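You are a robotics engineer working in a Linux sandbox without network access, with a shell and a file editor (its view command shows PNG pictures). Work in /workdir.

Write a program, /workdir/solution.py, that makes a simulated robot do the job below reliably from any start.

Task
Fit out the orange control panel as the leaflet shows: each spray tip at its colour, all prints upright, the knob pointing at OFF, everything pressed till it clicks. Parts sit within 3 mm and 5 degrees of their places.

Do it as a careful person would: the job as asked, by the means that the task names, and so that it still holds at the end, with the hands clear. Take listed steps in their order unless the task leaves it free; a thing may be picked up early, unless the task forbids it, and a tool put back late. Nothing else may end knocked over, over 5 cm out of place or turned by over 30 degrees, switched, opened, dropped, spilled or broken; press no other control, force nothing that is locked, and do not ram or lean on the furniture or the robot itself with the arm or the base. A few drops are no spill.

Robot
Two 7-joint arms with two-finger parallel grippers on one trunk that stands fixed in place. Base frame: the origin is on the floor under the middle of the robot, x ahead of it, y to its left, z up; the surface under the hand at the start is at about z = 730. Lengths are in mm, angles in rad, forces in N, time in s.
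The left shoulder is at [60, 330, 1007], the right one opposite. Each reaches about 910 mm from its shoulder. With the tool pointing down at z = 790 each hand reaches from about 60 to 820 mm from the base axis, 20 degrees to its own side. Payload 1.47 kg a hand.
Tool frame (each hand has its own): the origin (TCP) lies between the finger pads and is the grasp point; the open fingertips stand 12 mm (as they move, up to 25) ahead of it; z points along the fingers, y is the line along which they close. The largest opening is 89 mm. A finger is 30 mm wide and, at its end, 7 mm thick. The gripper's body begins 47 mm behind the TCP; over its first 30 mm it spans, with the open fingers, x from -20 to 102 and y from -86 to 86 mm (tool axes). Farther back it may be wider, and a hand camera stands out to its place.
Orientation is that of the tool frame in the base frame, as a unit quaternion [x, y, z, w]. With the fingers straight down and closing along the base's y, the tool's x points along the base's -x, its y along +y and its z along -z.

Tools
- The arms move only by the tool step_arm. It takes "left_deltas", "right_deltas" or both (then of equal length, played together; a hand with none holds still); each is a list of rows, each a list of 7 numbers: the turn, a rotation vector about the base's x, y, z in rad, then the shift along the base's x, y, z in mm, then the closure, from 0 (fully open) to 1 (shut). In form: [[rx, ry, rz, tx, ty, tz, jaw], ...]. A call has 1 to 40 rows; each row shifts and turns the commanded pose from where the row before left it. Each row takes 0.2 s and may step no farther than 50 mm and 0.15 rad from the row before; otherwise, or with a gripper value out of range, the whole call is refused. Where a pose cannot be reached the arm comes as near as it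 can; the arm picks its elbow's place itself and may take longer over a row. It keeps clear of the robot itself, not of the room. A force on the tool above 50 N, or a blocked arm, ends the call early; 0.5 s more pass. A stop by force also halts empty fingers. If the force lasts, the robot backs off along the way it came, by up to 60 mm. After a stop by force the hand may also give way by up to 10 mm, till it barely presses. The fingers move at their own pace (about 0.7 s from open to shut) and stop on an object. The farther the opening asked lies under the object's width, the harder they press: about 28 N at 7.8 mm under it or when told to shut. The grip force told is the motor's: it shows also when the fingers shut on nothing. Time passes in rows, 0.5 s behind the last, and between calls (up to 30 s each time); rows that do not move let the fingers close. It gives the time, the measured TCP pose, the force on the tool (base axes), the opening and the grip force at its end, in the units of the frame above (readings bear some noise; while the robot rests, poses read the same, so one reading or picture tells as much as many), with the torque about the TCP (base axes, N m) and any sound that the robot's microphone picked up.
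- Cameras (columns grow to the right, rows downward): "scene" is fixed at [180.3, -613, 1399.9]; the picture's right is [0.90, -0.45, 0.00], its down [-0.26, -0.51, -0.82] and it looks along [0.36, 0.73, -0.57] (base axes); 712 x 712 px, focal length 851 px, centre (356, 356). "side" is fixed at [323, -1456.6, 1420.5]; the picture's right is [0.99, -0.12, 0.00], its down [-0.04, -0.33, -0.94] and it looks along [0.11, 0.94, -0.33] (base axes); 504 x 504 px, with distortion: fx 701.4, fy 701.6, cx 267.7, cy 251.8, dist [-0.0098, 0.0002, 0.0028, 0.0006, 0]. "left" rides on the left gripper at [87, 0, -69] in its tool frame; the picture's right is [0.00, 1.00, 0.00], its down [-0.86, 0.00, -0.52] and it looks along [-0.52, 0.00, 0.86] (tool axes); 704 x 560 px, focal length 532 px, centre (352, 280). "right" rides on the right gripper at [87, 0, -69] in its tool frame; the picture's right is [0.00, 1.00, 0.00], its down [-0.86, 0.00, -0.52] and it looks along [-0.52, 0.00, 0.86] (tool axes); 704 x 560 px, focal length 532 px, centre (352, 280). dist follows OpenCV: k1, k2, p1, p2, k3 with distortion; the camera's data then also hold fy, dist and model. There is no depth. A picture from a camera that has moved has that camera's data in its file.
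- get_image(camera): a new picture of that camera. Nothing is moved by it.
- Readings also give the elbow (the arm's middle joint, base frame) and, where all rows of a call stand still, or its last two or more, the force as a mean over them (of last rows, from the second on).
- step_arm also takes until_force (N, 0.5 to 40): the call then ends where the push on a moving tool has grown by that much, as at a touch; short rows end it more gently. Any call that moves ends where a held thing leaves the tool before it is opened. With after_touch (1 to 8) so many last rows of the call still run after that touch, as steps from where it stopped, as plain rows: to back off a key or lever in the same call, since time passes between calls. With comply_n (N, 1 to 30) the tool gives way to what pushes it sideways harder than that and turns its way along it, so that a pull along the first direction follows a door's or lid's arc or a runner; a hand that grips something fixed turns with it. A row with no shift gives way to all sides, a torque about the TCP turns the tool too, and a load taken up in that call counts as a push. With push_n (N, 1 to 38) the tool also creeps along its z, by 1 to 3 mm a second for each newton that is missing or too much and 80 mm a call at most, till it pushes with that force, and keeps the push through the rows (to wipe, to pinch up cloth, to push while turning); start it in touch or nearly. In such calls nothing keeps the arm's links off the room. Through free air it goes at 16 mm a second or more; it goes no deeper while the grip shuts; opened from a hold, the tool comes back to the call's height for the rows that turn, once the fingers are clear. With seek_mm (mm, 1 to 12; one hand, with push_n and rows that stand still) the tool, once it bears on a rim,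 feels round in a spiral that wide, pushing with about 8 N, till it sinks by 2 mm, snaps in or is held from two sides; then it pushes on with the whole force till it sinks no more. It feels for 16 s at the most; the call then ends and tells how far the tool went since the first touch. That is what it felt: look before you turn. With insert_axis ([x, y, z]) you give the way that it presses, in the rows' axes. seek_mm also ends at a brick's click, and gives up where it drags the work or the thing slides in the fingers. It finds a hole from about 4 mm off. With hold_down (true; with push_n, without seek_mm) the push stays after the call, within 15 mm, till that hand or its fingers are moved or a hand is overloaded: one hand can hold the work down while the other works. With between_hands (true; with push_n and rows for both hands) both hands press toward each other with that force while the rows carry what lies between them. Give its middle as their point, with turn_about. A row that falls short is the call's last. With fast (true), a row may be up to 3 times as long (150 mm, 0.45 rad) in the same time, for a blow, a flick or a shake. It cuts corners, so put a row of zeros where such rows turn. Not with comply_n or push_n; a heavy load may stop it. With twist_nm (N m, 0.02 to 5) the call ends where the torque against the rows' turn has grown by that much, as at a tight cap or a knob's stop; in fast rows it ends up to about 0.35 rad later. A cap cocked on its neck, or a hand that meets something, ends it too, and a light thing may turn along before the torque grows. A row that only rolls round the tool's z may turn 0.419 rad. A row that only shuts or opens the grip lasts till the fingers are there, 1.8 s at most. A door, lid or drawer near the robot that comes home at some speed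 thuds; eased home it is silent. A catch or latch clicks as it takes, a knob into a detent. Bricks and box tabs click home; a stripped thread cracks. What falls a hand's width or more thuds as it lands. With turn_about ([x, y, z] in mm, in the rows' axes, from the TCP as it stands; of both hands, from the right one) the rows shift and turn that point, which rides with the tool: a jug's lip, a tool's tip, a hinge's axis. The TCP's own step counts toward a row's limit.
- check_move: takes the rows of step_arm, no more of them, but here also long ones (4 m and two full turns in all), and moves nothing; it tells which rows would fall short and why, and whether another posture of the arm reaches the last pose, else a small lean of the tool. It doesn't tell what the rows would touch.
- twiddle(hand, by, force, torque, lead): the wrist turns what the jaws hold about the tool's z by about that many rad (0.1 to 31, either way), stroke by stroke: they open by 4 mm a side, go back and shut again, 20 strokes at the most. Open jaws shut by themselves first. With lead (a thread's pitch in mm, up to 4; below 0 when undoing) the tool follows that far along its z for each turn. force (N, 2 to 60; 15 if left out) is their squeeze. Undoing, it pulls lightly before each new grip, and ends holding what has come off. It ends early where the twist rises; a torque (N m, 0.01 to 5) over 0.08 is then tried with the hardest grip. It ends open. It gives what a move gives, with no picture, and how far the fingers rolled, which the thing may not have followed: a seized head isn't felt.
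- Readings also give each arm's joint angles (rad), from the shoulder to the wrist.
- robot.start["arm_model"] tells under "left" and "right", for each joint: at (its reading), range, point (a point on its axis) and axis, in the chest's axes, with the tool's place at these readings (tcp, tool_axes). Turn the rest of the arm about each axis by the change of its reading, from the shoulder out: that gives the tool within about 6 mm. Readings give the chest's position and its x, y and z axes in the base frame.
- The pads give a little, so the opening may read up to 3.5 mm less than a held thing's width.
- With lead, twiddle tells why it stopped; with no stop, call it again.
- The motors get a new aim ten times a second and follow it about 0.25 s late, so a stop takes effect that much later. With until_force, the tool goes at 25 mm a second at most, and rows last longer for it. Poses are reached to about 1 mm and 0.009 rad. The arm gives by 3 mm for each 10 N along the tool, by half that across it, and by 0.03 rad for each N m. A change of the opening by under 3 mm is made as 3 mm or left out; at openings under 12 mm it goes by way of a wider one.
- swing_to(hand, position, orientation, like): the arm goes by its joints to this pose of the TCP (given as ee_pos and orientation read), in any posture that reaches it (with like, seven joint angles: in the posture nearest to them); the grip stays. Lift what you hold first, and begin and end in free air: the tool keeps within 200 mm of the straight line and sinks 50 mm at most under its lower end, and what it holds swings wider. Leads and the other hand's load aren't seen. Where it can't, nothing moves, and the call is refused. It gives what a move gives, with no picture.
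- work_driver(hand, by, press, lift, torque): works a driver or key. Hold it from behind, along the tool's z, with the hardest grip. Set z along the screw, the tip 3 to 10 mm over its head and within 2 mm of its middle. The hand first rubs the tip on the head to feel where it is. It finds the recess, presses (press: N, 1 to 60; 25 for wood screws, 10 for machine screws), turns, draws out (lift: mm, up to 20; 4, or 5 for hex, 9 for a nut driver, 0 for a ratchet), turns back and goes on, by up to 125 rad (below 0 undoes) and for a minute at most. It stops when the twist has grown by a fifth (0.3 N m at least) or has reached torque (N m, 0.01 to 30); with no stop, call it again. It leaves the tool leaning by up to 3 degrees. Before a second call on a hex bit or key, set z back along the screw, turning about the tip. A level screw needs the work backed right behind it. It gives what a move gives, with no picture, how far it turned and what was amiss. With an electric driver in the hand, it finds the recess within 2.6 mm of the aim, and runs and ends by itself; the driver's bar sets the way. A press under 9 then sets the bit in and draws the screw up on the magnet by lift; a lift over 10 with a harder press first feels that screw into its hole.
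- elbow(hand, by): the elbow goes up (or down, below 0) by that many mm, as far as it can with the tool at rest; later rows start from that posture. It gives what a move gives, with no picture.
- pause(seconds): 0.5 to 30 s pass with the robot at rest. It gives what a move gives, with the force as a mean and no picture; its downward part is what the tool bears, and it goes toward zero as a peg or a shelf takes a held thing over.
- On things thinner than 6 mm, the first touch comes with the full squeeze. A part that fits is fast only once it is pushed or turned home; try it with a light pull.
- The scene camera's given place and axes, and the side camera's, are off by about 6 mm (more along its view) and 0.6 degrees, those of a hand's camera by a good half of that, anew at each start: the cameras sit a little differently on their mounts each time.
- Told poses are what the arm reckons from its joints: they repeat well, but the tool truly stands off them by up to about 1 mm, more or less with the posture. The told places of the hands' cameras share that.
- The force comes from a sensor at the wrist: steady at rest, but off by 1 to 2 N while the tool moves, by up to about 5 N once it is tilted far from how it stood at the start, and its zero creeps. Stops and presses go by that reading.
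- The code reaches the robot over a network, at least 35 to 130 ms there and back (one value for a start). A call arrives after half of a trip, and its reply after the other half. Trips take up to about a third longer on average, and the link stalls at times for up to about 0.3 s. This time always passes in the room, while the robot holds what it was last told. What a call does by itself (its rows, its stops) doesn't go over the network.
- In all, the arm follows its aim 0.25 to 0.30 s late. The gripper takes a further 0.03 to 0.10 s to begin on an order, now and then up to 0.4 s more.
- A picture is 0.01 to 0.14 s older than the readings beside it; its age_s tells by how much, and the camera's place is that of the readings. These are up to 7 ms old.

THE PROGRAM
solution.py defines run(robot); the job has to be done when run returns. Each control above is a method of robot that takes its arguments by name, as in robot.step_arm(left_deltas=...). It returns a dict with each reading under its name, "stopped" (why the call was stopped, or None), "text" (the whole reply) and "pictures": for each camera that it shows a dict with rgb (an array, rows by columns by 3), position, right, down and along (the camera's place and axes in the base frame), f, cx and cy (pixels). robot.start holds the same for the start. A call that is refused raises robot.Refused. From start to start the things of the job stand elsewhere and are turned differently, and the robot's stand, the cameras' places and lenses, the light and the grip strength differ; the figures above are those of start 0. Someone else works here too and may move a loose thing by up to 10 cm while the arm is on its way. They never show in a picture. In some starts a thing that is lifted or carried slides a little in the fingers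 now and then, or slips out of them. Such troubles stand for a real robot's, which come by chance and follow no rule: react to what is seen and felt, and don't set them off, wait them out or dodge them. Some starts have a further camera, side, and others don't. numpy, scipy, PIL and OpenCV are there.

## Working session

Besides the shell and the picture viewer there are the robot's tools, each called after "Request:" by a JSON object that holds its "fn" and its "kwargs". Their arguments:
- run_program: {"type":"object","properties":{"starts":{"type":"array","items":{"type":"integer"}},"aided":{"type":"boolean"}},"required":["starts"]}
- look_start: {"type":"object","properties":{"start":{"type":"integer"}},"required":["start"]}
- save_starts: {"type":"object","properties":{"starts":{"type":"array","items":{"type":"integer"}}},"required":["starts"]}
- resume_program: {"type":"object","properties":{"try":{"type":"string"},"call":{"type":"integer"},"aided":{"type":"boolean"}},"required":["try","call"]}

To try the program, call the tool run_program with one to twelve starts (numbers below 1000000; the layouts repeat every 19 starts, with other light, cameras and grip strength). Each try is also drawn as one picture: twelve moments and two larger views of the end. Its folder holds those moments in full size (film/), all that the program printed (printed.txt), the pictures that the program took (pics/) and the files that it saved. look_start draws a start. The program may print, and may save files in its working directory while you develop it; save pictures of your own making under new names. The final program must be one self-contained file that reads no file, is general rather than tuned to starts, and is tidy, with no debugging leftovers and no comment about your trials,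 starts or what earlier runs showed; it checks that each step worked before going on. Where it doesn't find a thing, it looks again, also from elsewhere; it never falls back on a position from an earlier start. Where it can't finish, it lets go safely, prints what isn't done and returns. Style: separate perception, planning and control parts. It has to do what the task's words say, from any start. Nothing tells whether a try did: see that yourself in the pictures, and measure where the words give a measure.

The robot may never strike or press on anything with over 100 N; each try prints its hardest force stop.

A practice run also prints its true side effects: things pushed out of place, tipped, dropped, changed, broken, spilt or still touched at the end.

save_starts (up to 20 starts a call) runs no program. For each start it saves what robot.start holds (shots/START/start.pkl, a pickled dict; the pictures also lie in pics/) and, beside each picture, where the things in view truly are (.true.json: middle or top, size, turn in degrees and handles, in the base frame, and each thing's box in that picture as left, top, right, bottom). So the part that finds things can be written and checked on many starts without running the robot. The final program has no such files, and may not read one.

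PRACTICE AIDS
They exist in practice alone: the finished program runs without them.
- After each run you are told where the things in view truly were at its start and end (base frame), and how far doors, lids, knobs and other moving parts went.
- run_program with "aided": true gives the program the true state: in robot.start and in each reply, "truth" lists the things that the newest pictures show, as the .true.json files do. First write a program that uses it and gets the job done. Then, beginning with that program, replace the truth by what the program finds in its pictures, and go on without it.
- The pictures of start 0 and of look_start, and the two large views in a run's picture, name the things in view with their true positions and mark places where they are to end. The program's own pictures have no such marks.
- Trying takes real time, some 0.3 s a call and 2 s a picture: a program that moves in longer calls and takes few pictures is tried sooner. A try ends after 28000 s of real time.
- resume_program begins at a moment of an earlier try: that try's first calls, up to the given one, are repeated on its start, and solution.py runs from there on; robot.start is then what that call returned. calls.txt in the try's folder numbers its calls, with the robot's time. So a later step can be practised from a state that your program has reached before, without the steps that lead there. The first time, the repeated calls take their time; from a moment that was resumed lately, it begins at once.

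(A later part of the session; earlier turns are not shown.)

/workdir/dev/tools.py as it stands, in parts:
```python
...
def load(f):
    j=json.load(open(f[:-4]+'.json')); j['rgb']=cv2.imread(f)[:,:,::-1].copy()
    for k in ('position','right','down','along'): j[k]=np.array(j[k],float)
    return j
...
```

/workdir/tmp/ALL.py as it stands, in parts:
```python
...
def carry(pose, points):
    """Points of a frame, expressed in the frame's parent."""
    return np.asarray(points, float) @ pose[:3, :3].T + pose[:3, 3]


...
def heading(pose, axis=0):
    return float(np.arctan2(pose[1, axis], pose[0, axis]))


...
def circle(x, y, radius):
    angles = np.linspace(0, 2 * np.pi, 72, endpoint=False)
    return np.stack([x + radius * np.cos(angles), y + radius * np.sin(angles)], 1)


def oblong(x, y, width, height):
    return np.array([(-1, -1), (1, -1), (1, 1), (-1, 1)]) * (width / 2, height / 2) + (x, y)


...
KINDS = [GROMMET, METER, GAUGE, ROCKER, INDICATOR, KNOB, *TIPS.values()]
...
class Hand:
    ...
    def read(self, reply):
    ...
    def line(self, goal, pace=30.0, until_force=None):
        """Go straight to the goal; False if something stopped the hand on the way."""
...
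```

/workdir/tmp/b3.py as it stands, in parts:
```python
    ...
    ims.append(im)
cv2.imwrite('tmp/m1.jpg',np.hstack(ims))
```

```bash
cd /workdir && cat src/30_views.py src/32_calib.py src/33_mosaic.py
```

```text
# =============================================================================
# Perception
# =============================================================================


def sample(image, pixels):
    """Interpolated values of an image at an array of pixel positions."""
    grid = np.float32(pixels).reshape(len(pixels), -1, 2) - 0.5
    values = cv2.remap(image, grid[..., 0], grid[..., 1], cv2.INTER_LINEAR, borderMode=cv2.BORDER_REPLICATE)
    return values.reshape(pixels.shape[:-1] + image.shape[2:])


def soft_step(value, width):
    return 0.5 + 0.5 * np.tanh(value / width)


def tones_of(rgb):
    """Lightness and two colour differences, all on a log scale."""
    red, green, blue = np.moveaxis(np.log(rgb + 8), -1, 0)
    return np.stack([(red + green + blue) / 3, red - green, green - blue], -1)


@dataclass
class Camera:
    """What has been learnt about a hand camera: its place on the hand, and the tint that it gives the grey table."""
    mount: np.ndarray = field(default_factory=CAMERA_MOUNT.copy)
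    tint: np.ndarray = field(default_factory=lambda: np.zeros(3, np.float32))


class View:
    """One picture of a hand camera, with the pose that it was taken from."""

    HUES = {"red": (6, 17, 0.55), "orange": (39, 14, 0.7), "wood": (57, 14, 0.3), "yellow": (80, 14, 0.6),
            "green": (138, 25, 0.35), "blue": (-116, 25, 0.3), "display": (111, 25, 0.09)}

    def __init__(self, picture, tool, opening, camera):
        self.tool, self.camera = tool, camera
        self.focal, self.centre = picture["f"], np.array([picture["cx"], picture["cy"]])
        self.rgb = cv2.GaussianBlur(np.float32(picture["rgb"]), (0, 0), 0.7)
        self.size = np.array(self.rgb.shape[1::-1])
        self.free = self.beside_fingers(opening)

    @property
    def pose(self):
        return self.tool @ self.camera.mount

    def pixels_of(self, local):
        return self.centre + self.focal * local[..., :2] / np.maximum(local[..., 2:], 1.0)

    def project(self, points):
        return self.pixels_of(carry(inverse(self.pose), points))

    def rays(self, pixels):
        return unit(np.c_[(pixels - self.centre) / self.focal, np.ones(len(pixels))]) @ self.pose[:3, :3].T

    def beside_fingers(self, opening):
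        free = np.ones(self.rgb.shape[:2], np.uint8)
        half, tip = opening / 2, fingertip_reach(opening)
        for side in (1, -1):
            for ys, zs in (((half - 1, half + 8), (tip - 40, tip + 1)), ((half, half + 15), (tip - 40, tip - 12)),
                           ((half, half + 35), (tip - 70, tip - 34))):
                corners = np.array(list(itertools.product((-17, 17), np.multiply(ys, side), zs)))
                outline = cv2.convexHull(np.int32(self.pixels_of(carry(inverse(self.camera.mount), corners))))
                cv2.fillConvexPoly(free, outline, 0)
        return free > 0

    @cached_property
    def tones(self):
        return tones_of(self.rgb) - self.camera.tint

    @cached_property
    def lightness(self):
        """Lightness against that of the table round about, which takes out soft shadows."""
        small = self.tones[5::10, 5::10]
        grey = self.free[5::10, 5::10] & (np.hypot(small[..., 1], small[..., 2]) < 0.07)
        grey |= not grey.any()
        nearest = ndimage.distance_transform_edt(~grey, return_distances=False, return_indices=True)
        span = int(np.clip(11 * self.focal / (self.pose[2, 3] - TABLE_Z), 13, 41)) | 1
        table = ndimage.median_filter(small[..., 0][tuple(nearest)], span, mode="reflect")
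        return self.tones[..., 0] - cv2.resize(cv2.GaussianBlur(table, (0, 0), 1.5), tuple(self.size))

    @cached_property
    def colours(self):
        """How well each pixel goes with each of the COLOURS, from 0 to 255."""
        first, second = self.tones[..., 1], self.tones[..., 2]
        hue, strength = np.arctan2(second, first), np.hypot(first, second)
        maps = {name: np.exp(-(wrap(hue - np.radians(mid)) / np.radians(width)) ** 4) * soft_step(strength - least, least / 3)
                for name, (mid, width, least) in self.HUES.items()}
        maps["display"] *= soft_step(0.4 - strength, 0.1)
        maps["steel"] = soft_step(0.35 - strength, 0.15)
        maps["black"] = soft_step(-0.42 - self.lightness, 0.22) * soft_step(0.45 - strength, 0.2)
        maps["white"] = soft_step(self.lightness - 0.22, 0.2) * soft_step(0.24 - strength, 0.08)
        maps["table"] = soft_step(0.11 - strength, 0.04) * (1 - maps["black"]) * (1 - maps["white"])
        maps["any"] = 1 - np.maximum(maps["orange"], maps["wood"])
        return np.uint8(255 * np.array([maps[name] for name in COLOURS]))

    @cached_property
    def grain(self):
        """Edge strength (0 to 1) times the cosine and sine of twice the edge's direction."""
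        scale = 8 * (self.rgb.mean(2, keepdims=True) + 25)
        across, down = (cv2.Sobel(self.rgb, cv2.CV_32F, *order) / scale for order in ((1, 0), (0, 1)))
        xx, yy, xy = (cv2.GaussianBlur(part.sum(2), (0, 0), 0.8) for part in (across ** 2, down ** 2, across * down))
        return np.dstack([xx - yy, 2 * xy]) / (xx + yy + 0.06 ** 2)[..., None]

    def shows(self, pixels, border=3):
        inside = ((pixels > border) & (pixels < self.size - border)).all(-1)
        column, row = np.moveaxis(np.clip(pixels, 0, self.size - 1).astype(int), -1, 0)
        return inside & self.free[row, column]

    def edges_of(self, shape, pose):
        """A shape's edges in this picture: (points in its frame, pixels, normals in the picture)."""
        points, tangents = shape.edges(carry(inverse(pose), self.pose[:3, 3]))
        pixels = self.project(carry(pose, points))
        ahead = unit(self.project(carry(pose, points + 0.1 * tangents)) - pixels)
        shown = self.shows(pixels)
        return points[shown], pixels[shown], ahead[shown, ::-1] * (1, -1)

    def nearest_edges(self, pixels, normals, reach):
        """How far along each normal the picture's edge lies, and how clear it is (0 to 1)."""
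        steps = np.arange(-np.ceil(reach) - 1.5, np.ceil(reach) + 1.6, 0.5)
        line = pixels[:, None] + steps[:, None] * normals[:, None]
        sideways = normals[:, None, ::-1] * (1, -1)
        profile = sum(sample(self.rgb, line + k * sideways) for k in (-1, 0, 1)) / 3
        slope = np.linalg.norm(profile[:, 4:] - profile[:, :-4], axis=2) / 2
        slope /= profile.mean((1, 2))[:, None] + 25
        before, here, after = slope[:, :-2], slope[:, 1:-1], slope[:, 2:]
        places = steps[3:-3]
        merit = np.sqrt(here) * ((here >= before) & (here > after)) * np.exp(-0.7 * (places / reach) ** 2)
        best = np.arange(len(pixels)), merit.argmax(1)
        bend = np.minimum(before[best] - 2 * here[best] + after[best], -1e-9)
        offsets = places[best[1]] + np.clip(0.25 * (before[best] - after[best]) / bend, -0.25, 0.25)
        clear = here[best] ** 2 / (here[best] ** 2 + 0.06 ** 2)
        return offsets, clear * (merit[best] > 0) * self.shows(pixels + offsets[:, None] * normals)


def nudged(pose, twist):
    """The pose, shifted and turned about its own origin along its parent's axes."""
    return frame(Rotation.from_rotvec(twist[3:]).as_matrix() @ pose[:3, :3], pose[:3, 3] + twist[:3])


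def twist_between(start, end):
    return np.r_[end[:3, 3] - start[:3, 3], turn_between(start, end)]


@dataclass
class Fit:
    """A fitted pose, the share of its edges that the pictures bear out, and how firmly they fix it."""
    pose: np.ndarray
    support: float
    count: int
    information: np.ndarray


def edge_equations(shape, pose, view, reach):
    """Per edge point: its shift in the picture for a twist of the shape, the shift wanted, and a weight."""
    points, pixels, normals = view.edges_of(shape, pose)
    if not len(points):
        return np.zeros((0, 8))
    offsets, clear = view.nearest_edges(pixels, normals, reach)
    world = carry(pose, points)
    local = carry(inverse(view.pose), world)
    slopes = np.c_[normals, -(normals * local[:, :2]).sum(1) / local[:, 2]] * view.focal / local[:, 2:]
    slopes = slopes @ view.pose[:3, :3].T
    return np.c_[slopes, np.cross(world - pose[:3, 3], slopes), offsets, clear]


def fit_edges(shape, pose, views, freedom, reaches=(4, 3, 2, 1.5)):
    """The pose near the given one that lays the shape's edges on those in the views.

    `freedom` holds how far each of the three shifts and turns may plausibly be off.
    """
    guess, prior = pose, np.diag(1 / np.square(freedom))
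    for reach in reaches:
        table = np.vstack([edge_equations(shape, pose, view, reach) for view in views])
        slopes, offsets, clear = table[:, :6], table[:, 6], table[:, 7]
        twist = np.zeros(6)
        for scale in np.geomspace(reach, max(0.5, reach / 5), 5):
            misses = offsets - slopes @ twist
            weights = clear / (1 + (misses / scale) ** 2) ** 2
            information = slopes.T @ (slopes * weights[:, None])
            twist = np.linalg.solve(information + prior,
                                    slopes.T @ (weights * offsets) + prior @ twist_between(pose, guess))
        pose = nudged(pose, twist)
    support = (clear * np.exp(-0.5 * misses ** 2)).sum() / max(len(clear), 1)
    return Fit(pose, float(support), len(clear), information)


def calibrate_mount(sightings, panel):
    """The camera's true place on its hand, from fits of the panel in views with different turns.

    A sighting is (view, fit). Returns the mount and the panel's pose.
    """
    spreads = np.array([2.5, 2.5, 6, 0.007, 0.007, 0.007, 5, 5, 0.6, 1e-4, 1e-4, 0.03])
    level = frame(turn(z=heading(panel))[:3, :3], (*panel[:2, 3], TABLE_Z + PANEL_HEIGHT))
    seen = []
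    for view, fit in sightings:
        lever = np.eye(6)
        lever[:3, 3:] = np.cross(np.eye(3), fit.pose[:3, 3] - view.tool[:3, 3]).T
        scatter = np.linalg.inv(fit.information / 2 + 1e-6 * np.eye(6))
        scatter += lever @ np.diag([0.3 ** 2] * 3 + [0.001 ** 2] * 3) @ lever.T
        seen.append((view.tool, inverse(view.pose) @ fit.pose, np.linalg.cholesky(np.linalg.inv(scatter)).T))

    def unpack(x):
        return CAMERA_MOUNT @ nudged(np.eye(4), (x * spreads)[:6]), nudged(level, (x * spreads)[6:])

    def misses(x):
        mount, pose = unpack(x)
        return np.concatenate([x] + [weight @ twist_between(pose, tool @ mount @ local) for tool, local, weight in seen])

    return unpack(least_squares(misses, np.zeros(12), loss="soft_l1", f_scale=2.0).x)


def learn_tint(camera, views):
    """Most of what the views show of the bench is bare grey table."""
    points = MAP_POINTS[::3, ::3].reshape(-1, 3)
    points = points[(points[:, 0] < 720) & (points[:, 1] < 450)]
    tones = []
    for view in views:
        pixels = view.project(points)
        tones.append(tones_of(sample(view.rgb, pixels[None])[0, view.shows(pixels)]))
    tints = np.vstack(tones)[:, 1:]
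    tint = np.median(tints[np.abs(tints).max(1) < 0.35], 0)
    camera.tint[1:] = np.median(tints[np.linalg.norm(tints - tint, axis=1) < 0.08], 0)


MAP_STEP = 2.0
MAP_X, MAP_Y = np.arange(220, 920, MAP_STEP), np.arange(-440, 680, MAP_STEP)
MAP_POINTS = np.stack(np.meshgrid(MAP_X, MAP_Y, [TABLE_Z], indexing="ij"), -1)[:, :, 0]


def top_view(views, layer, height=0.0):
    """A map of the bench at a height, averaged from each view's layer; steep views count most."""
    points = MAP_POINTS + (0, 0, height)
    total, weights = 0.0, 1e-6
    for view in views:
        pixels = view.project(points)
        weight = view.shows(pixels) * unit(view.pose[:3, 3] - points)[..., 2] ** 6
        total = total + (sample(np.float32(layer(view)), pixels).T * weight.T).T
        weights = weights + weight
    return (total.T / weights.T).T


def colour_layer(name):
    return lambda view: view.colours[COLOURS.index(name)] / 255
```

```bash
cd /workdir && cat src/34_search.py src/40_kinematics.py
```

```text
def grid_of(radius, step):
    """Level shifts that fill a circle."""
    marks = np.arange(-np.floor(radius / step), np.floor(radius / step) + 1) * step
    return np.array([(x, y, 0.0) for x in marks for y in marks if np.hypot(x, y) <= radius + 1e-6])


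def likeness(shape, pose, view, shifts):
    """For each shift of the pose: how well the picture bears out the shape's edges and colours, from 0 to 1."""
    _, pixels, normals = view.edges_of(shape, pose)
    if len(pixels) < 20:
        return np.zeros(len(shifts))
    moves = (view.project(pose[:3, 3] + shifts) - view.project(pose[:3, 3]))[:, None]
    low, high = pixels.min(0), pixels.max(0)
    few = slice(None, None, len(pixels) // 150 + 1)
    doubled = np.c_[normals[few, 0] ** 2 - normals[few, 1] ** 2, 2 * normals[few].prod(1)]
    edges = (sample(view.grain, pixels[few] + moves) * doubled).sum(-1).clip(0).mean(1)

    cells = np.stack(np.meshgrid(*np.linspace(1.15 * low - 0.15 * high, 1.15 * high - 0.15 * low, 26).T), -1)
    local = inverse(pose)
    colours = shape.cast(carry(local, view.pose[:3, 3]), view.rays(cells.reshape(-1, 2)) @ local[:3, :3].T)[1]
    colours, shown = colours.reshape(cells.shape[:2]), view.shows(cells)

    def agreement(colour, where):
        column, row = np.moveaxis(np.clip(cells[where & shown] + moves, 0, view.size - 1).astype(int), -1, 0)
        return view.colours[colour, row, column].mean(1) / 255 if column.size else np.full(len(shifts), 0.5)

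    inside = [agreement(colour, colours == colour) for colour in range(len(COLOURS)) if (colours == colour).sum() >= 5]
    near, nearby = (cv2.dilate(np.uint8(colours >= 0), np.ones((k, k), np.uint8)) > 0 for k in (3, 7))
    around = 1 - (shape.head.colour != "steel") * agreement(COLOURS.index(shape.head.colour), nearby & ~near)
    return edges * np.exp(np.mean(np.log(np.array(inside or [0.0]) + 0.03), 0)) * np.sqrt(around)


def views_on(views, point, radius, most=3):
    """The views that show a ball best: whole, near and from above."""
    def merit(view):
        way = view.pose[:3, 3] - point
        ring = view.project(point) + circle(0, 0, radius * view.focal / np.linalg.norm(way))[::6]
        return view.shows(ring).mean() ** 6 * unit(way)[2] ** 2 / np.linalg.norm(way) * (way @ view.pose[:3, 2] < 0)
    ranked = sorted(views, key=merit, reverse=True)
    return [view for view in ranked[:most] if merit(view) > max(0.3 * merit(ranked[0]), 1e-4)]


@dataclass(eq=False)
class Sighting:
    kind: Kind
    pose: np.ndarray
    score: float


def best_fit(shape, guesses, views, reach, freedom):
    """The best of the guessed poses, each moved by up to `reach`, fitted to the edges: (pose, score)."""
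    shifts = grid_of(reach, np.clip(reach / 6, 0.8, 1.5))
    found = []
    for guess in guesses:
        scores = sum(likeness(shape, guess, view, shifts) for view in views)
        found.append((scores.max(), moved(guess, shifts[scores.argmax()])))
    fitted = []
    for _, pose in sorted(found, key=lambda entry: -entry[0])[:3]:
        pose = fit_edges(shape, pose, views, freedom, (3, 2, 1.5)).pose
        fitted.append((pose, float(np.mean([likeness(shape, pose, view, grid_of(0.7, 0.7)).max() for view in views]))))
    return max(fitted, key=lambda entry: entry[1])


def best_oblong(share, size, rim, yaws):
    """Where on a map an oblong has most of the share inside it and least in the rim round it: (response, pose)."""
    marks = np.arange(-np.ceil(max(size) / 2 / MAP_STEP) - 15, np.ceil(max(size) / 2 / MAP_STEP) + 16) * MAP_STEP
    offsets = np.stack(np.meshgrid(marks, marks, [0], indexing="ij"), -1)[:, :, 0]
    best = (-np.inf, np.eye(4))
    for yaw in np.radians(yaws):
        beyond = (np.abs(carry(turn(z=-yaw), offsets)[..., :2]) - np.divide(size, 2)).max(-1)
        inside, outside = soft_step(-beyond, 1.0), np.abs(beyond - 6) < 6
        kernel = inside / inside.sum() - rim * outside / outside.sum()
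        response = cv2.filter2D(np.float32(share), -1, np.float32(kernel), borderType=cv2.BORDER_CONSTANT)
        if response.max() > best[0]:
            best = (response.max(), moved(turn(z=yaw), MAP_POINTS[np.unravel_index(response.argmax(), response.shape)]))
    return best


def find_slab(shape, views):
    """A large oblong thing of one colour, such as the panel or the rack: (pose, score)."""
    share = top_view(views, colour_layer(shape.head.colour), -shape.low)
    rough = best_oblong(share, shape.head.width, 0.5, range(0, 180, 2))[1] @ shift(z=-shape.low)
    guesses = [rough @ shift(x=slide) @ turn(z=flip + yaw)
               for flip in (0, np.pi) for yaw in np.radians((-1.5, 0, 1.5)) for slide in (-16, 0, 16)]
    fits = [best_fit(shape, guesses, [view], 10, (5, 5, 0.5, 0.003, 0.003, 0.03))
            for view in views_on(views, rough[:3, 3], 60)]
    return max(fits, key=lambda entry: entry[1], default=(rough, 0.0))


def find_wall(views):
    """The y of the wall at the left, whose foot is a long straight edge on the table; None if there is none."""
    tones = top_view(views, lambda view: np.dstack([view.lightness, 3 * view.tones[..., 1:]]))
    seen = top_view(views, lambda view: view.free) > 0.5
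    steps = np.linalg.norm(tones[:, 4:] - tones[:, :-4], axis=2) * (seen[:, 4:] & seen[:, :-4])
    line = np.median(steps[(MAP_X > 280) & (MAP_X < 680)], 0) * (MAP_Y[2:-2] > 420)
    return MAP_Y[2:-2][np.argmax(line > 0.8 * line.max())] if line.max() > 0.08 else None


def find_leaflets(views):
    """Poses of the middles of the leaflets' feet, where the table gives way to paper; x points behind them."""
    paper = ndimage.uniform_filter1d(top_view(views, colour_layer("white")), 3, axis=0)
    seen = top_view(views, lambda view: view.free) > 0.5
    rise = (np.roll(paper, -2, 0) - np.roll(paper, 2, 0) - 0.3) * seen * ((MAP_X > 600) & (MAP_X < 900))[:, None]
    leaflets = []
    for _ in range(3):
        response, pose = best_oblong(rise, (MAP_STEP, LEAFLET_WIDTH), 0, np.arange(-15, 15.1, 0.5))
        if response < 0.06:
            break
        leaflets.append(pose)
        rise[np.abs(carry(inverse(pose), MAP_POINTS)[..., 1]) < LEAFLET_WIDTH / 2] = -0.3
    return leaflets


def cue_spots(kind, views, allowed, most):
    """Places on the map where the kind's telltale colour stands out."""
    colour, height, radius = kind.cue
    share = np.float32(top_view(views, colour_layer(colour), kind.cue_height))
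    inner, outer = (cv2.GaussianBlur(share, (0, 0), factor * radius / MAP_STEP) for factor in (0.55, 1.6))
    response = (inner - outer) * allowed
    peaks = np.argwhere((response == ndimage.maximum_filter(response, 9)) & (response > 0.04))
    return [MAP_POINTS[tuple(peak)] for peak in sorted(peaks, key=lambda peak: -response[tuple(peak)])[:most]]


def guesses_at(kind, rests, spot):
    """Poses of the kind, in each rest and heading, that put its telltale colour over the spot."""
    poses = []
    for rest in rests:
        any_turn = abs(rest[2, 2]) > 0.99 and kind.shape.head.is_round and kind is not KNOB
        for yaw in [0.0] if any_turn else np.arange(0, 2 * np.pi, np.pi / 12):
            pose = turn(z=yaw) @ rest
            poses.append(moved(pose, spot - carry(pose, (0, 0, kind.cue[1])) * (1, 1, 0)))
    return poses


ON_TABLE = (3, 3, 0.5, 0.01, 0.01, 0.15)


def sight_at(kind, guesses, views, reach):
    centre = carry(guesses[0], (0, 0, kind.cue[1]))
    chosen = views_on(views, centre, kind.shape.radius + 6)
    return Sighting(kind, *best_fit(kind.shape, guesses, chosen, reach, ON_TABLE)) if chosen else None


def find_parts(kinds, views, allowed, rack):
    """Every likely sighting of the kinds, best first, none two in one place."""
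    sightings = []
    for kind in kinds:
        for spot in cue_spots(kind, views, allowed, 14 if kind.cue[0] == "black" else 4):
            sightings.append(sight_at(kind, guesses_at(kind, kind.rests, spot), views, 6))
        if rack is not None and kind in TIPS.values():
            sightings += [sight_at(kind, [rack @ shift(*hole, -RACK_DEPTH - kind.shape.low)], views, 3) for hole in RACK_HOLES]
    kept = []
    for sighting in sorted(filter(None, sightings), key=lambda entry: -entry.score):
        if all(np.linalg.norm(middle_of(sighting) - middle_of(other)) > 17 for other in kept):
            kept.append(sighting)
    return kept


def middle_of(thing):
    shape = thing.kind.shape
    return carry(thing.pose, (0, 0, (shape.low + shape.high) / 2))
# =============================================================================
# Planning
# =============================================================================


def box_points(xs, ys, zs, spacing):
    """Points on the surface of a box."""
    axes = [np.linspace(a, b, max(2, int(np.ceil(abs(b - a) / spacing)) + 1)) for a, b in (xs, ys, zs)]
    grid = np.stack(np.meshgrid(*axes, indexing="ij"), -1)
    skin = np.ones(grid.shape[:3], bool)
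    skin[1:-1, 1:-1, 1:-1] = False
    return grid[skin]


def gripper_points(opening):
    """Outline of a hand in its tool frame: (points on the fingers, points on the rest)."""
    half, tip = opening / 2, fingertip_reach(opening)
    finger = np.vstack([box_points((-15, 15), (half, half + 7), (tip - 36, tip), 5),
                        box_points((-10, 10), (half + 13, half + 13.5), (tip - 36, tip - 13), 6)])
    linkage = np.vstack([box_points((-15, 15), (half, half + 20), (tip - 48, tip - 35), 11),
                         box_points((-10, 10), (half + 20, half + 32), (tip - 62, tip - 48), 12),
                         box_points((-10, 10), (half + 32, half + 44), (tip - 85, tip - 62), 12)])
    mirror = np.array([1, -1, 1])
    rest = np.vstack([linkage, linkage * mirror,
                      box_points((-28, 28), (-54, 54), (-95, -45), 18),
                      box_points((-38, 38), (-54, 54), (-180, -95), 28),
                      box_points((-60, -30), (-24, 24), (-118, -76), 15),
                      carry(CAMERA_MOUNT, box_points((-16, 16), (-15, 15), (-29, 1), 15)),
                      np.linspace((38, 0, -125), (80, 0, -95), 4)])
    return np.vstack([finger, finger * mirror]), rest


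class Kinematics:
    """One arm's joints, from the model that the robot reports."""

    LIMIT_MARGIN = np.array([0.3, 0.2, 0.3, 0.33, 0.4, 0.2, 0.42])
    SWIVELS = (0.0, 0.35, -0.35, 0.75, -0.75)

    def __init__(self, model, chest):
        self.zero = np.array(model["at"], float)
        self.limits = np.array(model["range"], float)
        self.points = np.array(model["point"], float) + chest
        self.axes = unit(model["axis"])
        self.skews = np.array([np.cross(np.eye(3), axis) for axis in self.axes])
        self.tool = frame(Rotation.from_matrix(np.array(model["tool_axes"]).T).as_matrix(),
                          np.array(model["tcp"]) + chest)
        self.shoulder = self.points[0]

    def forward(self, q):
        """Tool poses, joint points and joint axes for rows of joint angles."""
        rot = np.tile(np.eye(3), (len(q), 1, 1))
        offset = np.zeros((len(q), 3))
        points, axes = [], []
        for i, skew in enumerate(self.skews):
            points.append(rot @ self.points[i] + offset)
            axes.append(rot @ self.axes[i])
            angle = (q[:, i] - self.zero[i])[:, None, None]
            rot = rot @ (np.eye(3) + np.sin(angle) * skew + (1 - np.cos(angle)) * (skew @ skew))
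            offset = points[-1] - rot @ self.points[i]
        poses = np.tile(np.eye(4), (len(q), 1, 1))
        poses[:, :3, :3] = rot @ self.tool[:3, :3]
        poses[:, :3, 3] = rot @ self.tool[:3, 3] + offset
        return poses, np.stack(points, 1), np.stack(axes, 1)

    def solve(self, poses, seeds, rounds=30, keep_swivel=True):
        """Joint angles near the seeds, and whether each is usable. The third joint sets the elbow's swivel."""
        q = np.array(seeds, float)
        for _ in range(rounds):
            now, points, axes = self.forward(q)
            spin = Rotation.from_matrix(poses[:, :3, :3] @ now[:, :3, :3].transpose(0, 2, 1)).as_rotvec()
            error = np.hstack([(poses[:, :3, 3] - now[:, :3, 3]) / 300, spin])
            jac = np.concatenate([np.cross(axes, now[:, None, :3, 3] - points) / 300, axes], 2)
            jac[:, 2] *= not keep_swivel
            step = jac @ np.linalg.solve(jac.transpose(0, 2, 1) @ jac + 4e-4 * np.eye(6), error[..., None])
            step = step[..., 0]
            q += step * np.minimum(1, 0.4 / np.abs(step).max(1, keepdims=True).clip(1e-9))
            q[:, 6] = wrap(q[:, 6])
        slack = np.minimum(q - self.limits[:, 0], self.limits[:, 1] - q)
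        stretch = np.linalg.norm(points[:, 4] - self.shoulder, axis=1)
        return q, (np.abs(error).max(1) < 2e-3) & (slack > self.LIMIT_MARGIN).all(1) & (stretch < 638)

    def seeds(self, poses, swivel):
        """Elbow-up starting guesses."""
        q = np.tile([0, 0.3, swivel, 1.7, 0, 1.0, 0], (len(poses), 1)).astype(float)
        wrist = poses[:, :3, 3] - 247 * poses[:, :3, 2] - self.shoulder
        q[:, 0] = np.arctan2(wrist[:, 1], wrist[:, 0]) * np.sign(self.axes[0, 2]) - swivel
        now, _, axes = self.forward(q)
        spin = Rotation.from_matrix(poses[:, :3, :3] @ now[:, :3, :3].transpose(0, 2, 1)).as_quat()
        q[:, 6] = wrap(2 * np.arctan2(spin[:, 2], spin[:, 3]) * np.sign(axes[:, 6, 2]))
        return q

    def balls(self, q):
        """Spheres that enclose the arm from the elbow to the flange: (centres, radii)."""
        poses, points, axes = self.forward(q)
        elbow, wrist, flange = points[:, 3], points[:, 4], poses[:, :3, 3] - 170 * poses[:, :3, 2]
        knuckle = poses[:, :3, 3] - 247 * poses[:, :3, 2]
        near, far = (2 * elbow + wrist) / 3, (elbow + 2 * wrist) / 3
        centres = [elbow - 30 * axes[:, 3], elbow + 65 * axes[:, 3], near + 25 * axes[:, 3],
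                   far + 35 * axes[:, 5], wrist + 60 * axes[:, 5], wrist,
                   (wrist + knuckle) / 2, knuckle, (knuckle + flange) / 2, flange]
        return np.stack(centres, 1), np.array([80, 75, 90, 85, 62, 62, 60, 55, 52, 48.0])
```

```bash
cd /workdir && cat src/45_room.py src/60_control.py; cat dev/lib.py dev/collect.py tmp/b1.py
```

```text
@dataclass
class Solid:
    """A box, or a cylinder along z, centred on its pose."""
    pose: np.ndarray
    half: tuple
    is_round: bool = False

    def distance(self, points):
        local = (points - self.pose[:3, 3]) @ self.pose[:3, :3]
        if self.is_round:
            out = np.stack([np.hypot(local[..., 0], local[..., 1]) - self.half[0],
                            np.abs(local[..., 2]) - self.half[2]], -1)
        else:
            out = np.abs(local) - self.half
        return np.linalg.norm(np.maximum(out, 0), axis=-1) + np.minimum(out.max(-1), 0)


@dataclass
class Room:
    """The wall at the left and the leaflets at the back. Until they are seen, they are taken to be close."""
    wall_y: float = 490.0
    leaflets: list = field(default_factory=lambda: [shift(710, y, TABLE_Z) for y in (-400, 0, 400)])

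    def distance(self, points):
        nearest = self.wall_y - points[..., 1]
        for leaflet in self.leaflets:
            x, y, z = np.moveaxis(carry(inverse(leaflet), points), -1, 0)
            ahead = z * np.sin(LEAFLET_LEAN) - x * np.cos(LEAFLET_LEAN)
            beside, above = np.abs(y) - LEAFLET_WIDTH / 2 - 5, z - LEAFLET_HEIGHT
            nearest = np.minimum(nearest, np.maximum.reduce([ahead, beside, above]))
        return nearest


def spread(poses, points):
    """The points of a frame at each of several poses."""
    return np.einsum("nij,pj->npi", poses[:, :3, :3], points) + poses[:, None, :3, 3]


def clearance(points, solids):
    """For each row of points, the least distance to any solid."""
    least = np.full(len(points), np.inf)
    middle = (points.min(1) + points.max(1)) / 2
    extent = np.linalg.norm(points.max(1) - middle, axis=1)
    for solid in solids:
        near = solid.distance(middle) - extent < 25
        if near.any():
            least[near] = np.minimum(least[near], solid.distance(points[near]).min(1))
    return least


class ArmPlanner:
    """Postures and joint-space routes of one arm that keep off the room and the other arm."""

    ARM_MARGIN = 12.0
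    WANTED_GAPS = (6, 25, 115, 20, 30)
    HAND = np.vstack(gripper_points(FULL_OPENING))[::5]

    def __init__(self, kinematics, room):
        self.kin = kinematics
        self.room = room
        side = np.sign(kinematics.shoulder[1])
        self.rest_pose = shift(340, 300 if side > 0 else -400, 1050) @ turn(z=-1.3 * side) @ TOOL_DOWN

    def arm_room(self, q):
        centres, radii = self.kin.balls(q)
        return (np.minimum(self.room.distance(centres), centres[..., 2] - TABLE_Z - 45) - radii).min(1)

    def postures(self, poses, leads=()):
        """The best posture for each pose, and whether it holds also at the pose's leads (shifted poses)."""
        poses = np.asarray(poses, float).reshape(-1, 4, 4)
        best, found = np.zeros((len(poses), 7)), np.zeros(len(poses), bool)
        knuckle = poses[:, :3, 3] - 247 * poses[:, :3, 2]
        open_ = np.linalg.norm(knuckle - self.kin.shoulder, axis=1) < 715
        for swivel in self.kin.SWIVELS:
            rows = np.flatnonzero(open_ & ~found)
            if not len(rows):
                break
            q, good = self.kin.solve(poses[rows], self.kin.seeds(poses[rows], swivel))
            good &= self.arm_room(q) > self.ARM_MARGIN
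            for lead in leads:
                if good.any():
                    there, fine = self.kin.solve(lead[rows[good]], q[good], rounds=10)
                    smooth = np.abs(there - q[good]).max(1) < 0.9
                    good[good] = fine & smooth & (self.arm_room(there) > self.ARM_MARGIN)
            best[rows[good]], found[rows[good]] = q[good], True
        return best, found

    def gaps(self, q, other):
        """For rows of joint angles: how far arm and hand keep off the room, the table and the other arm."""
        hand = spread(self.kin.forward(q)[0], self.HAND)
        centres, radii = self.kin.balls(q)
        apart = np.linalg.norm(centres[:, :, None] - other[0], axis=-1) - radii[:, None] - other[1]
        hand_apart = np.linalg.norm(hand[:, :, None] - other[0], axis=-1) - other[1]
        return np.stack([self.arm_room(q), self.room.distance(hand).min(1), hand[..., 2].min(1) - TABLE_Z,
                         apart.min((1, 2)), hand_apart.min((1, 2))], 1)

    def straightened(self, start, end, legs):
        """Postures from start to end whose tool keeps near the straight line, or None."""
        guesses = np.linspace(start, end, legs + 1)
        poses = self.kin.forward(guesses)[0]
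        for pose, share in zip(poses[1:-1], np.arange(1, legs) / legs):
            wanted = poses[0] * (1 - share) + poses[-1] * share
            pose[:3, :3] = swing_onto(pose[:3, 2], wanted[:3, 2]) @ pose[:3, :3]
            pose[:3, 3] = wanted[:3, 3]
        q, good = self.kin.solve(poses[1:-1], guesses[1:-1], keep_swivel=False)
        return [*q, end] if good.all() else None

    def route(self, start, end, other):
        """Postures to swing through from start to end, or None. `other` is the other arm as (centres, radii)."""
        wanted = np.minimum(self.WANTED_GAPS, self.gaps(np.array([start, end]), other).min(0) - 4)

        def free(a, b):
            return (self.gaps(np.linspace(a, b, 25), other) >= wanted).all()

        if free(start, end):
            return [end]
        for legs in (2, 4):
            stops = self.straightened(start, end, legs)
            if stops and all(free(a, b) for a, b in zip([start] + stops, stops)):
                return stops
        ends = self.kin.forward(np.array([start, end]))[0][:, :3, 3]
        spots = [(min(p[0], 520), np.clip(p[1], -400, self.room.wall_y - 220), 1000) for p in (ends.mean(0), *ends)]
        q, found = self.postures([moved(turn(z=yaw) @ TOOL_DOWN, spot) for spot in spots + [self.rest_pose[:3, 3]]
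                                  for yaw in np.arange(-3, 3.1, 0.75)])
        q = sorted(q[found], key=lambda via: np.abs(via - start).max() + np.abs(via - end).max())
        firsts, lasts = [via for via in q if free(start, via)], [via for via in q if free(via, end)]
        for first, last in sorted(itertools.product(firsts, lasts), key=lambda pair: np.abs(pair[0] - pair[1]).max()):
            if first is last:
                return [first, end]
            if free(first, last):
                return [first, last, end]
        return None

    def outline(self, q):
        """The whole arm as (centres, radii), for the other arm to avoid."""
        centres, radii = self.kin.balls(q[None])
        hand = carry(self.kin.forward(q[None])[0][0], [(20, 0, -100), (0, 0, -20)])
        return np.vstack([centres[0], hand]), np.r_[radii, 100, 70]


def viewing_poses(target, distance, slants, yaws):
    """Tool poses whose camera looks at the target, slanted from the vertical by each of the slants."""
    camera_ahead = CAMERA_MOUNT @ shift(z=distance)
    lean = np.arctan2(-CAMERA_MOUNT[0, 2], CAMERA_MOUNT[2, 2])
    poses = []
    for slant, yaw in itertools.product(slants, yaws):
        tool = turn(z=yaw) @ turn(y=lean - slant) @ TOOL_DOWN
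        poses.append(moved(tool, np.asarray(target, float) - (tool @ camera_ahead)[:3, 3]))
    return np.array(poses)


# =============================================================================
# Control
# =============================================================================


class Setback(Exception):
    """A step did not work; the job looks again and retries."""


class Hand:
    """One arm with its gripper and camera."""

    def __init__(self, robot, name, room):
        self.robot, self.name = robot, name
        self.kin = Kinematics(robot.start["arm_model"][name], np.array(robot.start["chest position"], float))
        self.planner = ArmPlanner(self.kin, room)
        self.mount_error = np.eye(4)
        self.other = None
        self.closure = 0.0
        self.sounds = []
        self.read(robot.start)
        self.aim = self.pose.copy()

    def read(self, reply):
        def reading(key):
            return np.array(reply[f"{self.name}_{key}"], float)
        self.pose = frame(Rotation.from_quat(reading("orientation")).as_matrix(), reading("ee_pos"))
        self.joints = reading("joint angles")
        self.force = reading("mean force" if f"{self.name}_mean force" in reply else "wrist_force")
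        self.opening = float(reading("opening"))
        self.squeeze = float(reading("gripper_force"))
        self.stopped = reply.get("stopped")
        self.text = reply["text"]
        if "heard" in reply:
            self.sounds.append(str(reply["heard"]))

    def step(self, rows, **options):
        self.read(self.robot.step_arm(**{f"{self.name}_deltas": rows}, **options))
        if self.stopped or "out of reach" in self.text or {"push_n", "comply_n"} & set(options):
            self.aim = self.pose.copy()

    def rows_to(self, goal, pace):
        spin, way = turn_between(self.aim, goal), goal[:3, 3] - self.aim[:3, 3]
        count = int(np.clip(np.ceil(max(np.linalg.norm(way) / pace, np.linalg.norm(spin) / 0.12)), 1, 38))
        return [[*(spin / count).tolist(), *(way / count).tolist(), self.closure]] * count

    def still(self, count=1):
        return [[0.0] * 6 + [self.closure]] * count

    def line(self, goal, pace=30.0, until_force=None):
        """Go straight to the goal; False if something stopped the hand on the way."""
        rows = self.rows_to(goal, pace)
        self.aim = goal.copy()
        if until_force:
            self.step(rows, until_force=until_force)
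        else:
            self.step(rows + self.still())
        return not self.stopped

    def rest(self):
        self.step(self.still(2))

    def set_opening(self, opening):
        self.closure = float(np.clip(1 - (opening - 0.5) / FULL_OPENING, 0, 1)) if opening > 0 else 1.0
        self.step(self.still(2))

    def swing(self, goal, posture):
        """Go by the joints to a pose in free air."""
        route = self.planner.route(self.joints, posture, self.other.planner.outline(self.other.joints))
        if route is None:
            raise Setback(f"the {self.name} arm has no clear way")
        for q in route:
            stop = goal if q is route[-1] else self.kin.forward(q[None])[0][0]
            try:
                self.read(self.robot.swing_to(hand=self.name, position=stop[:3, 3].tolist(), like=q.tolist(),
                                              orientation=Rotation.from_matrix(stop[:3, :3]).as_quat().tolist()))
            except self.robot.Refused as refusal:
                raise Setback(f"the {self.name} arm can't swing there: {refusal}") from refusal
            self.aim = self.pose.copy()
            if self.stopped:
                raise Setback(f"the {self.name} arm was stopped: {self.stopped}")

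    def raise_elbow(self):
        """An elbow that is folded inward goes up, once the wrist has been rolled away from its limit."""
        if abs(self.joints[2]) > 1.5:
            roll = self.joints - [0, 0, 0, 0, 0, 0, 1.3 * np.sign(self.joints[6])]
            self.line(self.kin.forward(roll[None])[0][0])
            self.read(self.robot.elbow(hand=self.name, by=200))
            upright = np.r_[self.joints[0] + self.joints[2], 0, 0, self.joints[3:]]
            self.swing(self.kin.forward(upright[None])[0][0], upright)

    def park(self):
        goal = self.planner.rest_pose
        if np.linalg.norm(goal[:3, 3] - self.pose[:3, 3]) > 20:
            self.swing(goal, self.planner.postures(goal)[0][0])

import pickle,sys,glob,time,os,json
_src=''.join(open(f).read() for f in sorted(glob.glob('/workdir/src/*.py')))
exec(compile(_src,'ALL','exec'))
open('/workdir/tmp/ALL.py','w').write(_src)
np.set_printoptions(precision=2,suppress=True,linewidth=170)
def rundir(s):
    return sorted(d for d in glob.glob(f'/workdir/runs/0*_start{s}') if os.path.exists(d+'/log.pkl') and int(d.split('/')[-1][:3])>=8)[0]
def loadlog(s): return pickle.load(open(rundir(s)+'/log.pkl','rb'))
def told(pic):
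    return frame(Rotation.from_matrix(np.array([pic['right'],pic['down'],pic['along']]).T).as_matrix(),pic['position'])
def tr(D,name): return [t for t in D['truth'] if name in t['name']]
def kind_of(t):
    for k in KINDS:
        if all(w in t['name'] for w in k.name.split()) and t['name']!='control panel': return k
def mounts(): return pickle.load(open('/workdir/tmp/mounts.pkl','rb'))
def loadviews(s,tags=('survey',),calibrated=True):
    D=loadlog(s); cams={h:Camera() for h in ('left','right')}
    if calibrated:
        C=mounts()
        for h in cams: cams[h].mount=C[s,h][0]
    V=[View(l['pic'],l['pose'],l['opening'],cams[l['hand']]) for l in D['log'] if l['tag'] in tags]
    for c in cams.values(): learn_tint(c,[v for v in V if v.camera is c])
    return D,V,cams
def show(m): return np.ascontiguousarray(m[::-1,::-1])
import pickle,time
LEAFLET_LEAN=0.52; LEAFLET_HEIGHT=275
def run(robot):
    room=Room()
    L=Hand(robot,'left',room); R=Hand(robot,'right',room); L.other=R;R.other=L
    log=[]
    truth={}
    def note(rep):
        for t in rep.get('truth') or []: truth[(t['name'],tuple(t['centre']))]=t
    note(robot.start)
    def pic(h,tag):
        h.rest()
        rep=robot.get_image(camera=h.name); note(rep)
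        log.append(dict(tag=tag,hand=h.name,pose=h.pose.copy(),q=h.joints,opening=h.opening,pic=rep['pictures'][h.name]))
    def look(h,t,d,slants,yaws,tag):
        P=viewing_poses(t,d,slants,yaws); q,ok=h.planner.postures(P)
        ok&=room.distance(spread(P,h.planner.HAND)).min(1)>25
        if not ok.any(): return
        i=np.flatnonzero(ok)[0]
        try: h.swing(P[i],q[i])
        except Setback as e: print(e); return
        if np.abs(h.joints-q[i]).max()>0.2: print('posture',np.round(q[i],2),h.joints)
        pic(h,tag)
    pan=[t for t in truth.values() if t['name']=='control panel'][0]
    c=np.array([*pan['centre'][:2],764.])
    R.park(); L.raise_elbow(); L.park()
    for h,ys in ((R,(-170,30)),(L,(230,400))):
        yaws=(0,0.4,0.8,1.2) if h is R else (-0.0,0.9,-0.9,1.3,-1.3)
        for k,y in enumerate(ys):
            for x in (370,550,730)[::1 if k==0 else -1]:
                look(h,[x,y,740],340,(0.0,0.2,0.4,0.55,0.7),yaws,'survey')
        for yaw,sl,d in ((0,0.45,290),(1.57,0.35,290),(-1.57,0.6,290),(2.6,0.5,260),(-2.6,0.75,260)):
            look(h,c,d,(sl,sl+0.15,sl+0.3,sl+0.45),(yaw,yaw+0.4,yaw-0.4),'panel')
        look(h,[330,100,730],250,(0.3,),(0,0.8,-0.8),'fingers')
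        for o in (55,25,0):
            h.set_opening(o); pic(h,'fingers')
        h.set_opening(89)
        h.park()
    pickle.dump(dict(log=log,truth=list(truth.values())),open('log.pkl','wb'))

exec(open('dev/lib.py').read())
TR=pickle.load(open('tmp/truth.pkl','rb'))
for s in map(int,sys.argv[1:]):
    D,V,cams=loadviews(s,calibrated=False); t=time.time()
    P,ps=find_slab(PANEL,V); e=twist_between(TR[s][0][1],P)
    C=mounts()
    for h in cams: cams[h].mount=C[s,h][0]
    P=C[s,'left'][1]
    R,rs=find_slab(RACK,V); wall=find_wall(V); leaf=find_leaflets(V)
    room=Room(wall,leaf)
    allowed=(room.distance(MAP_POINTS)>8)&(Solid(P,(145,72,99)).distance(MAP_POINTS)>5)&(MAP_POINTS[...,1]>R[1,3]-210)
    S=find_parts(KINDS,V,allowed,R); line=''
    pickle.dump((P,R,wall,leaf,[(x.kind.name,x.pose,x.score) for x in S]),open(f'tmp/scene{s}.pkl','wb'))
    print(s,'p%.2f'%ps,'rack %.2f'%rs,R[:2,3].round(1),round(np.degrees(heading(R)),1),wall,[(*l[:2,3].astype(int).tolist(),round(np.degrees(heading(l)),1).item()) for l in leaf])
    used=set()
    for n,p in TR[s][1:]:
        k=[k for k in KINDS if k.name==n][0]; m=middle_of(Sighting(k,p,0))
        c=[x for x in S if x.kind is k and np.linalg.norm(middle_of(x)-m)<7]
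        if not c: line+=f' MISSED({n},{m.round()})'; continue
        used.add(id(c[0]))
        if c[0].score<.5: line+=' %s%d'%(n[:2],100*c[0].score)
    print('   ',line,'| false',[(x.kind.name,round(x.score,2),middle_of(x)[:2].round().tolist()) for x in S if id(x) not in used][:1],'%.0fs'%(time.time()-t),flush=True)
```

```bash
cd /workdir && ls runs runs/012_start18 runs/004_start0 2>/dev/null | head -80; ls pics start0/pics; cat shots/0/pics/000_scene.true.json 2>/dev/null | head -c 5000; ls shots/0 shots/0/pics
```

```text
runs:
002_start0
003_start0
004_start0
005_start0
006_start0
007_start15
008_start15
009_start0
009_start1
009_start10
009_start11
009_start2
009_start3
009_start4
009_start5
009_start6
009_start7
009_start8
009_start9
010_start12
010_start13
010_start14
010_start16
010_start17
010_start18
011_start16
012_start16

runs/004_start0:
calls.txt
film
film.png
pics
printed.txt
solution.py
pics:

start0/pics:
000_left.json
000_left.png
000_right.json
000_right.png
000_scene.json
000_scene.png
000_side.json
000_side.png
{"time_s": 0.0, "things": [{"name": "control panel", "centre": [620.0, 115.0, 753.0], "size": [290.0, 144.0, 46.0], "yaw": -90.0, "tilt": 0, "foot_top_z": [730.0, 776.0], "box": [324, 306, 541, 486]}, {"name": "grommet", "centre": [398.0, -16.0, 737.0], "size": [26.0, 26.0, 15.0], "yaw": 142.0, "tilt": 0, "foot_top_z": [730.0, 745.0], "box": [289, 505, 314, 529]}, {"name": "red spray tip", "centre": [629.0, -85.0, 750.0], "size": [22.0, 22.0, 33.0], "yaw": -90.0, "tilt": 0, "foot_top_z": [734.0, 767.0], "box": [513, 464, 535, 489]}, {"name": "grommet", "centre": [402.0, 286.0, 737.0], "size": [26.0, 26.0, 15.0], "yaw": -139.0, "tilt": 0, "foot_top_z": [730.0, 745.0], "box": [205, 356, 225, 374]}, {"name": "yellow spray tip", "centre":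 [430.0, -126.0, 741.0], "size": [22.0, 22.0, 33.0], "yaw": 36.0, "tilt": 90, "foot_top_z": [730.0, 752.0], "box": [359, 563, 389, 599]}, {"name": "grommet", "centre": [723.0, 89.0, 737.0], "size": [26.0, 26.0, 15.0], "yaw": -174.0, "tilt": 0, "foot_top_z": [730.0, 745.0], "box": [494, 370, 515, 389]}, {"name": "green spray tip", "centre": [726.0, -155.0, 741.0], "size": [22.0, 22.0, 33.0], "yaw": -180.0, "tilt": 90, "foot_top_z": [730.0, 752.0], "box": [621, 486, 655, 511]}, {"name": "grommet", "centre": [402.0, 151.0, 737.0], "size": [26.0, 26.0, 15.0], "yaw": 76.0, "tilt": 0, "foot_top_z": [730.0, 745.0], "box": [239, 414, 261, 435]}, {"name": "white spray tip", "centre": [528.0, -122.0, 741.0], "size": [22.0, 22.0, 33.0], "yaw": -113.0, "tilt": 90, "foot_top_z": [726.0, 756.0], "box": [443, 532, 478, 554]}, {"name": "grommet", "centre": [329.0, 312.0, 737.0], "size": [26.0, 26.0, 15.0], "yaw": 113.0, "tilt": 0, "foot_top_z": [730.0, 745.0], "box": [145, 360, 166, 379]}, {"name": "black spray tip", "centre": [567.0, -153.0, 741.0], "size": [22.0, 22.0, 33.0], "yaw": 63.0, "tilt": 90, "foot_top_z": [726.0, 756.0], "box": [492, 538, 528, 561]}, {"name": "pressure gauge", "centre": [474.0, 122.0, 743.0], "size": [50.0, 50.0, 27.0], "yaw": 89.0, "tilt": 0, "foot_top_z": [730.0, 757.0], "box": [294, 397, 336, 437]}, {"name": "hour meter", "centre": [472.0, 13.0, 742.0], "size": [46.0, 26.0, 25.0], "yaw": 162.0, "tilt": 0, "foot_top_z": [730.0, 755.0], "box": [331, 458, 375, 492]}, {"name": "blue indicator", "centre": [538.0, 411.0, 741.0], "size": [22.0, 22.0, 27.0], "yaw": 89.0, "tilt": 90, "foot_top_z": [730.0, 752.0], "box": [268, 286, 285, 304]}, {"name": "rocker unit", "centre": [493.0, 299.0, 744.0], "size": [24.0, 32.0, 28.0], "yaw": 122.0, "tilt": 0, "foot_top_z":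 [730.0, 758.0], "box": [262, 326, 290, 354]}, {"name": "soap knob", "centre": [486.0, 201.0, 739.0], "size": [32.0, 32.0, 18.0], "yaw": -45.0, "tilt": 0, "foot_top_z": [730.0, 749.0], "box": [286, 370, 312, 396]}]}shots/0:
pics
start.pkl

shots/0/pics:
000_left.json
000_left.png
000_left.true.json
000_right.json
000_right.png
000_right.true.json
000_scene.json
000_scene.png
000_scene.true.json
000_side.json
000_side.png
000_side.true.json
```

View /workdir/start0/pics/000_scene.png

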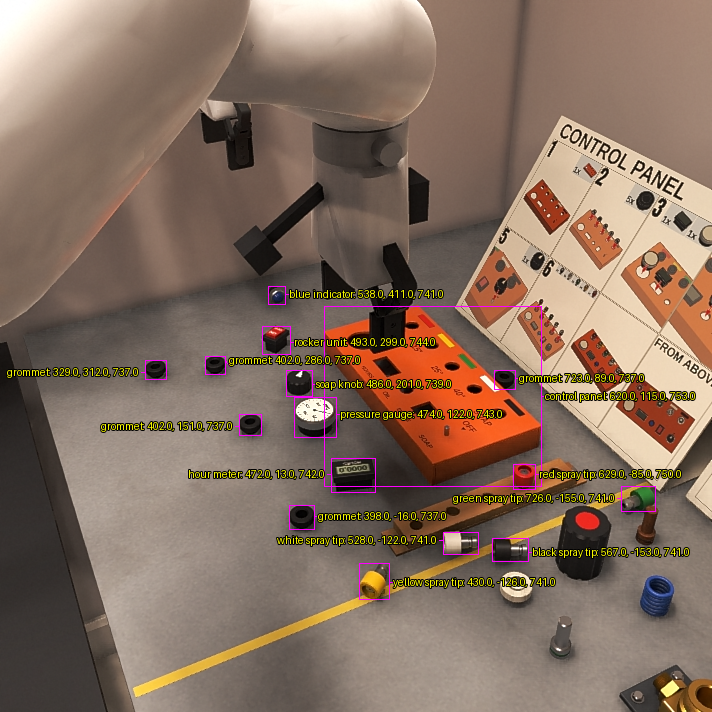

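```bash
cd /workdir && cat > tmp/c1.py <<'E'
exec(open('dev/lib.py').read())
TR=pickle.load(open('tmp/truth.pkl','rb'))
import matplotlib
E
python3 -c "import matplotlib" 2>&1; cat > tmp/c1.py <<'E'
exec(open('dev/lib.py').read())
TR=pickle.load(open('tmp/truth.pkl','rb'))
tiles=[]
col={'grommet':(0,0,0),'gauge':(128,128,128),'meter':(0,100,100),'rocker':(0,0,160),'indicator':(255,0,0),'knob':(120,0,120),'red tip':(0,0,255),'yellow tip':(0,200,220),'green tip':(0,160,0),'white tip':(190,190,190),'black tip':(40,40,40)}
for s in range(19):
    P,R,wall,leaf,S=pickle.load(open(f'tmp/scene{s}.pkl','rb'))
    k=0.42
    im=np.full((int(700*k),int(950*k),3),245,np.uint8)
    def px(p): return (int((620-p[1])*k),int((920-p[0])*k))
    def poly(pose,xy,c,fill=True):
        pts=np.array([px(p) for p in carry(pose,np.c_[xy,np.zeros(len(xy))])])
        cv2.fillPoly(im,[pts],c)
    poly(P,oblong(0,0,290,144),(60,140,255)); poly(P,oblong(0,62,200,10),(0,255,0)); poly(R,oblong(0,0,236,34),(80,120,160))
    cv2.line(im,px((200,wall)),px((920,wall)),(0,0,0),1)
    for l in leaf: poly(l,oblong(0,0,3,420),(100,100,100))
    for sh,c in ((330,(255,150,150)),(-330,(150,150,255))): cv2.circle(im,px((60,sh)),int(725*k),c,1)
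    for n,p in TR[s][1:]:
        kd=[x for x in KINDS if x.name==n][0]
        if abs(p[2,2])>.9: cv2.circle(im,px(p[:3,3]),int(kd.shape.radius*k),col[n],-1)
        else:
            cv2.line(im,px(carry(p,(0,0,-17))),px(carry(p,(0,0,0))),(150,150,150),3); cv2.circle(im,px(carry(p,(0,0,7))),4,col[n],-1)
    cv2.putText(im,str(s),(5,20),0,0.6,(0,0,0),2); cv2.rectangle(im,(0,0),(im.shape[1]-1,im.shape[0]-1),(0,0,0),1)
    tiles.append(im); print(s,P[:2,3].round(),round(np.degrees(heading(P))),end=' | ')
tiles.append(np.zeros_like(im))
cv2.imwrite('tmp/m1.jpg',np.vstack([np.hstack(tiles[i*4:i*4+4]) for i in range(5)]))
E
python3 tmp/c1.py
```

```text
Traceback (most recent call last):
  File "<string>", line 1, in <module>
    import matplotlib
ModuleNotFoundError: No module named 'matplotlib'
0 [620. 115.] -90 | 1 [600. 176.] -97 | 2 [682. 100.] 84 | 3 [615. 102.] -88 | 4 [670. 165.] -90 | 5 [729. 112.] -87 | 6 [633. 124.] -91 | 7 [621. 238.] -88 | 8 [671. 151.] -90 | 9 [662. 129.] -86 | 10 [590. 143.] -85 | 11 [626. 131.] -93 | 12 [636. 191.] -89 | 13 [612. 185.] -88 | 14 [628. 116.] -89 | 15 [652. 144.] -88 | 16 [668. 108.] -81 | 17 [624. 154.] -91 | 18 [649. 122.] -75 | 
```

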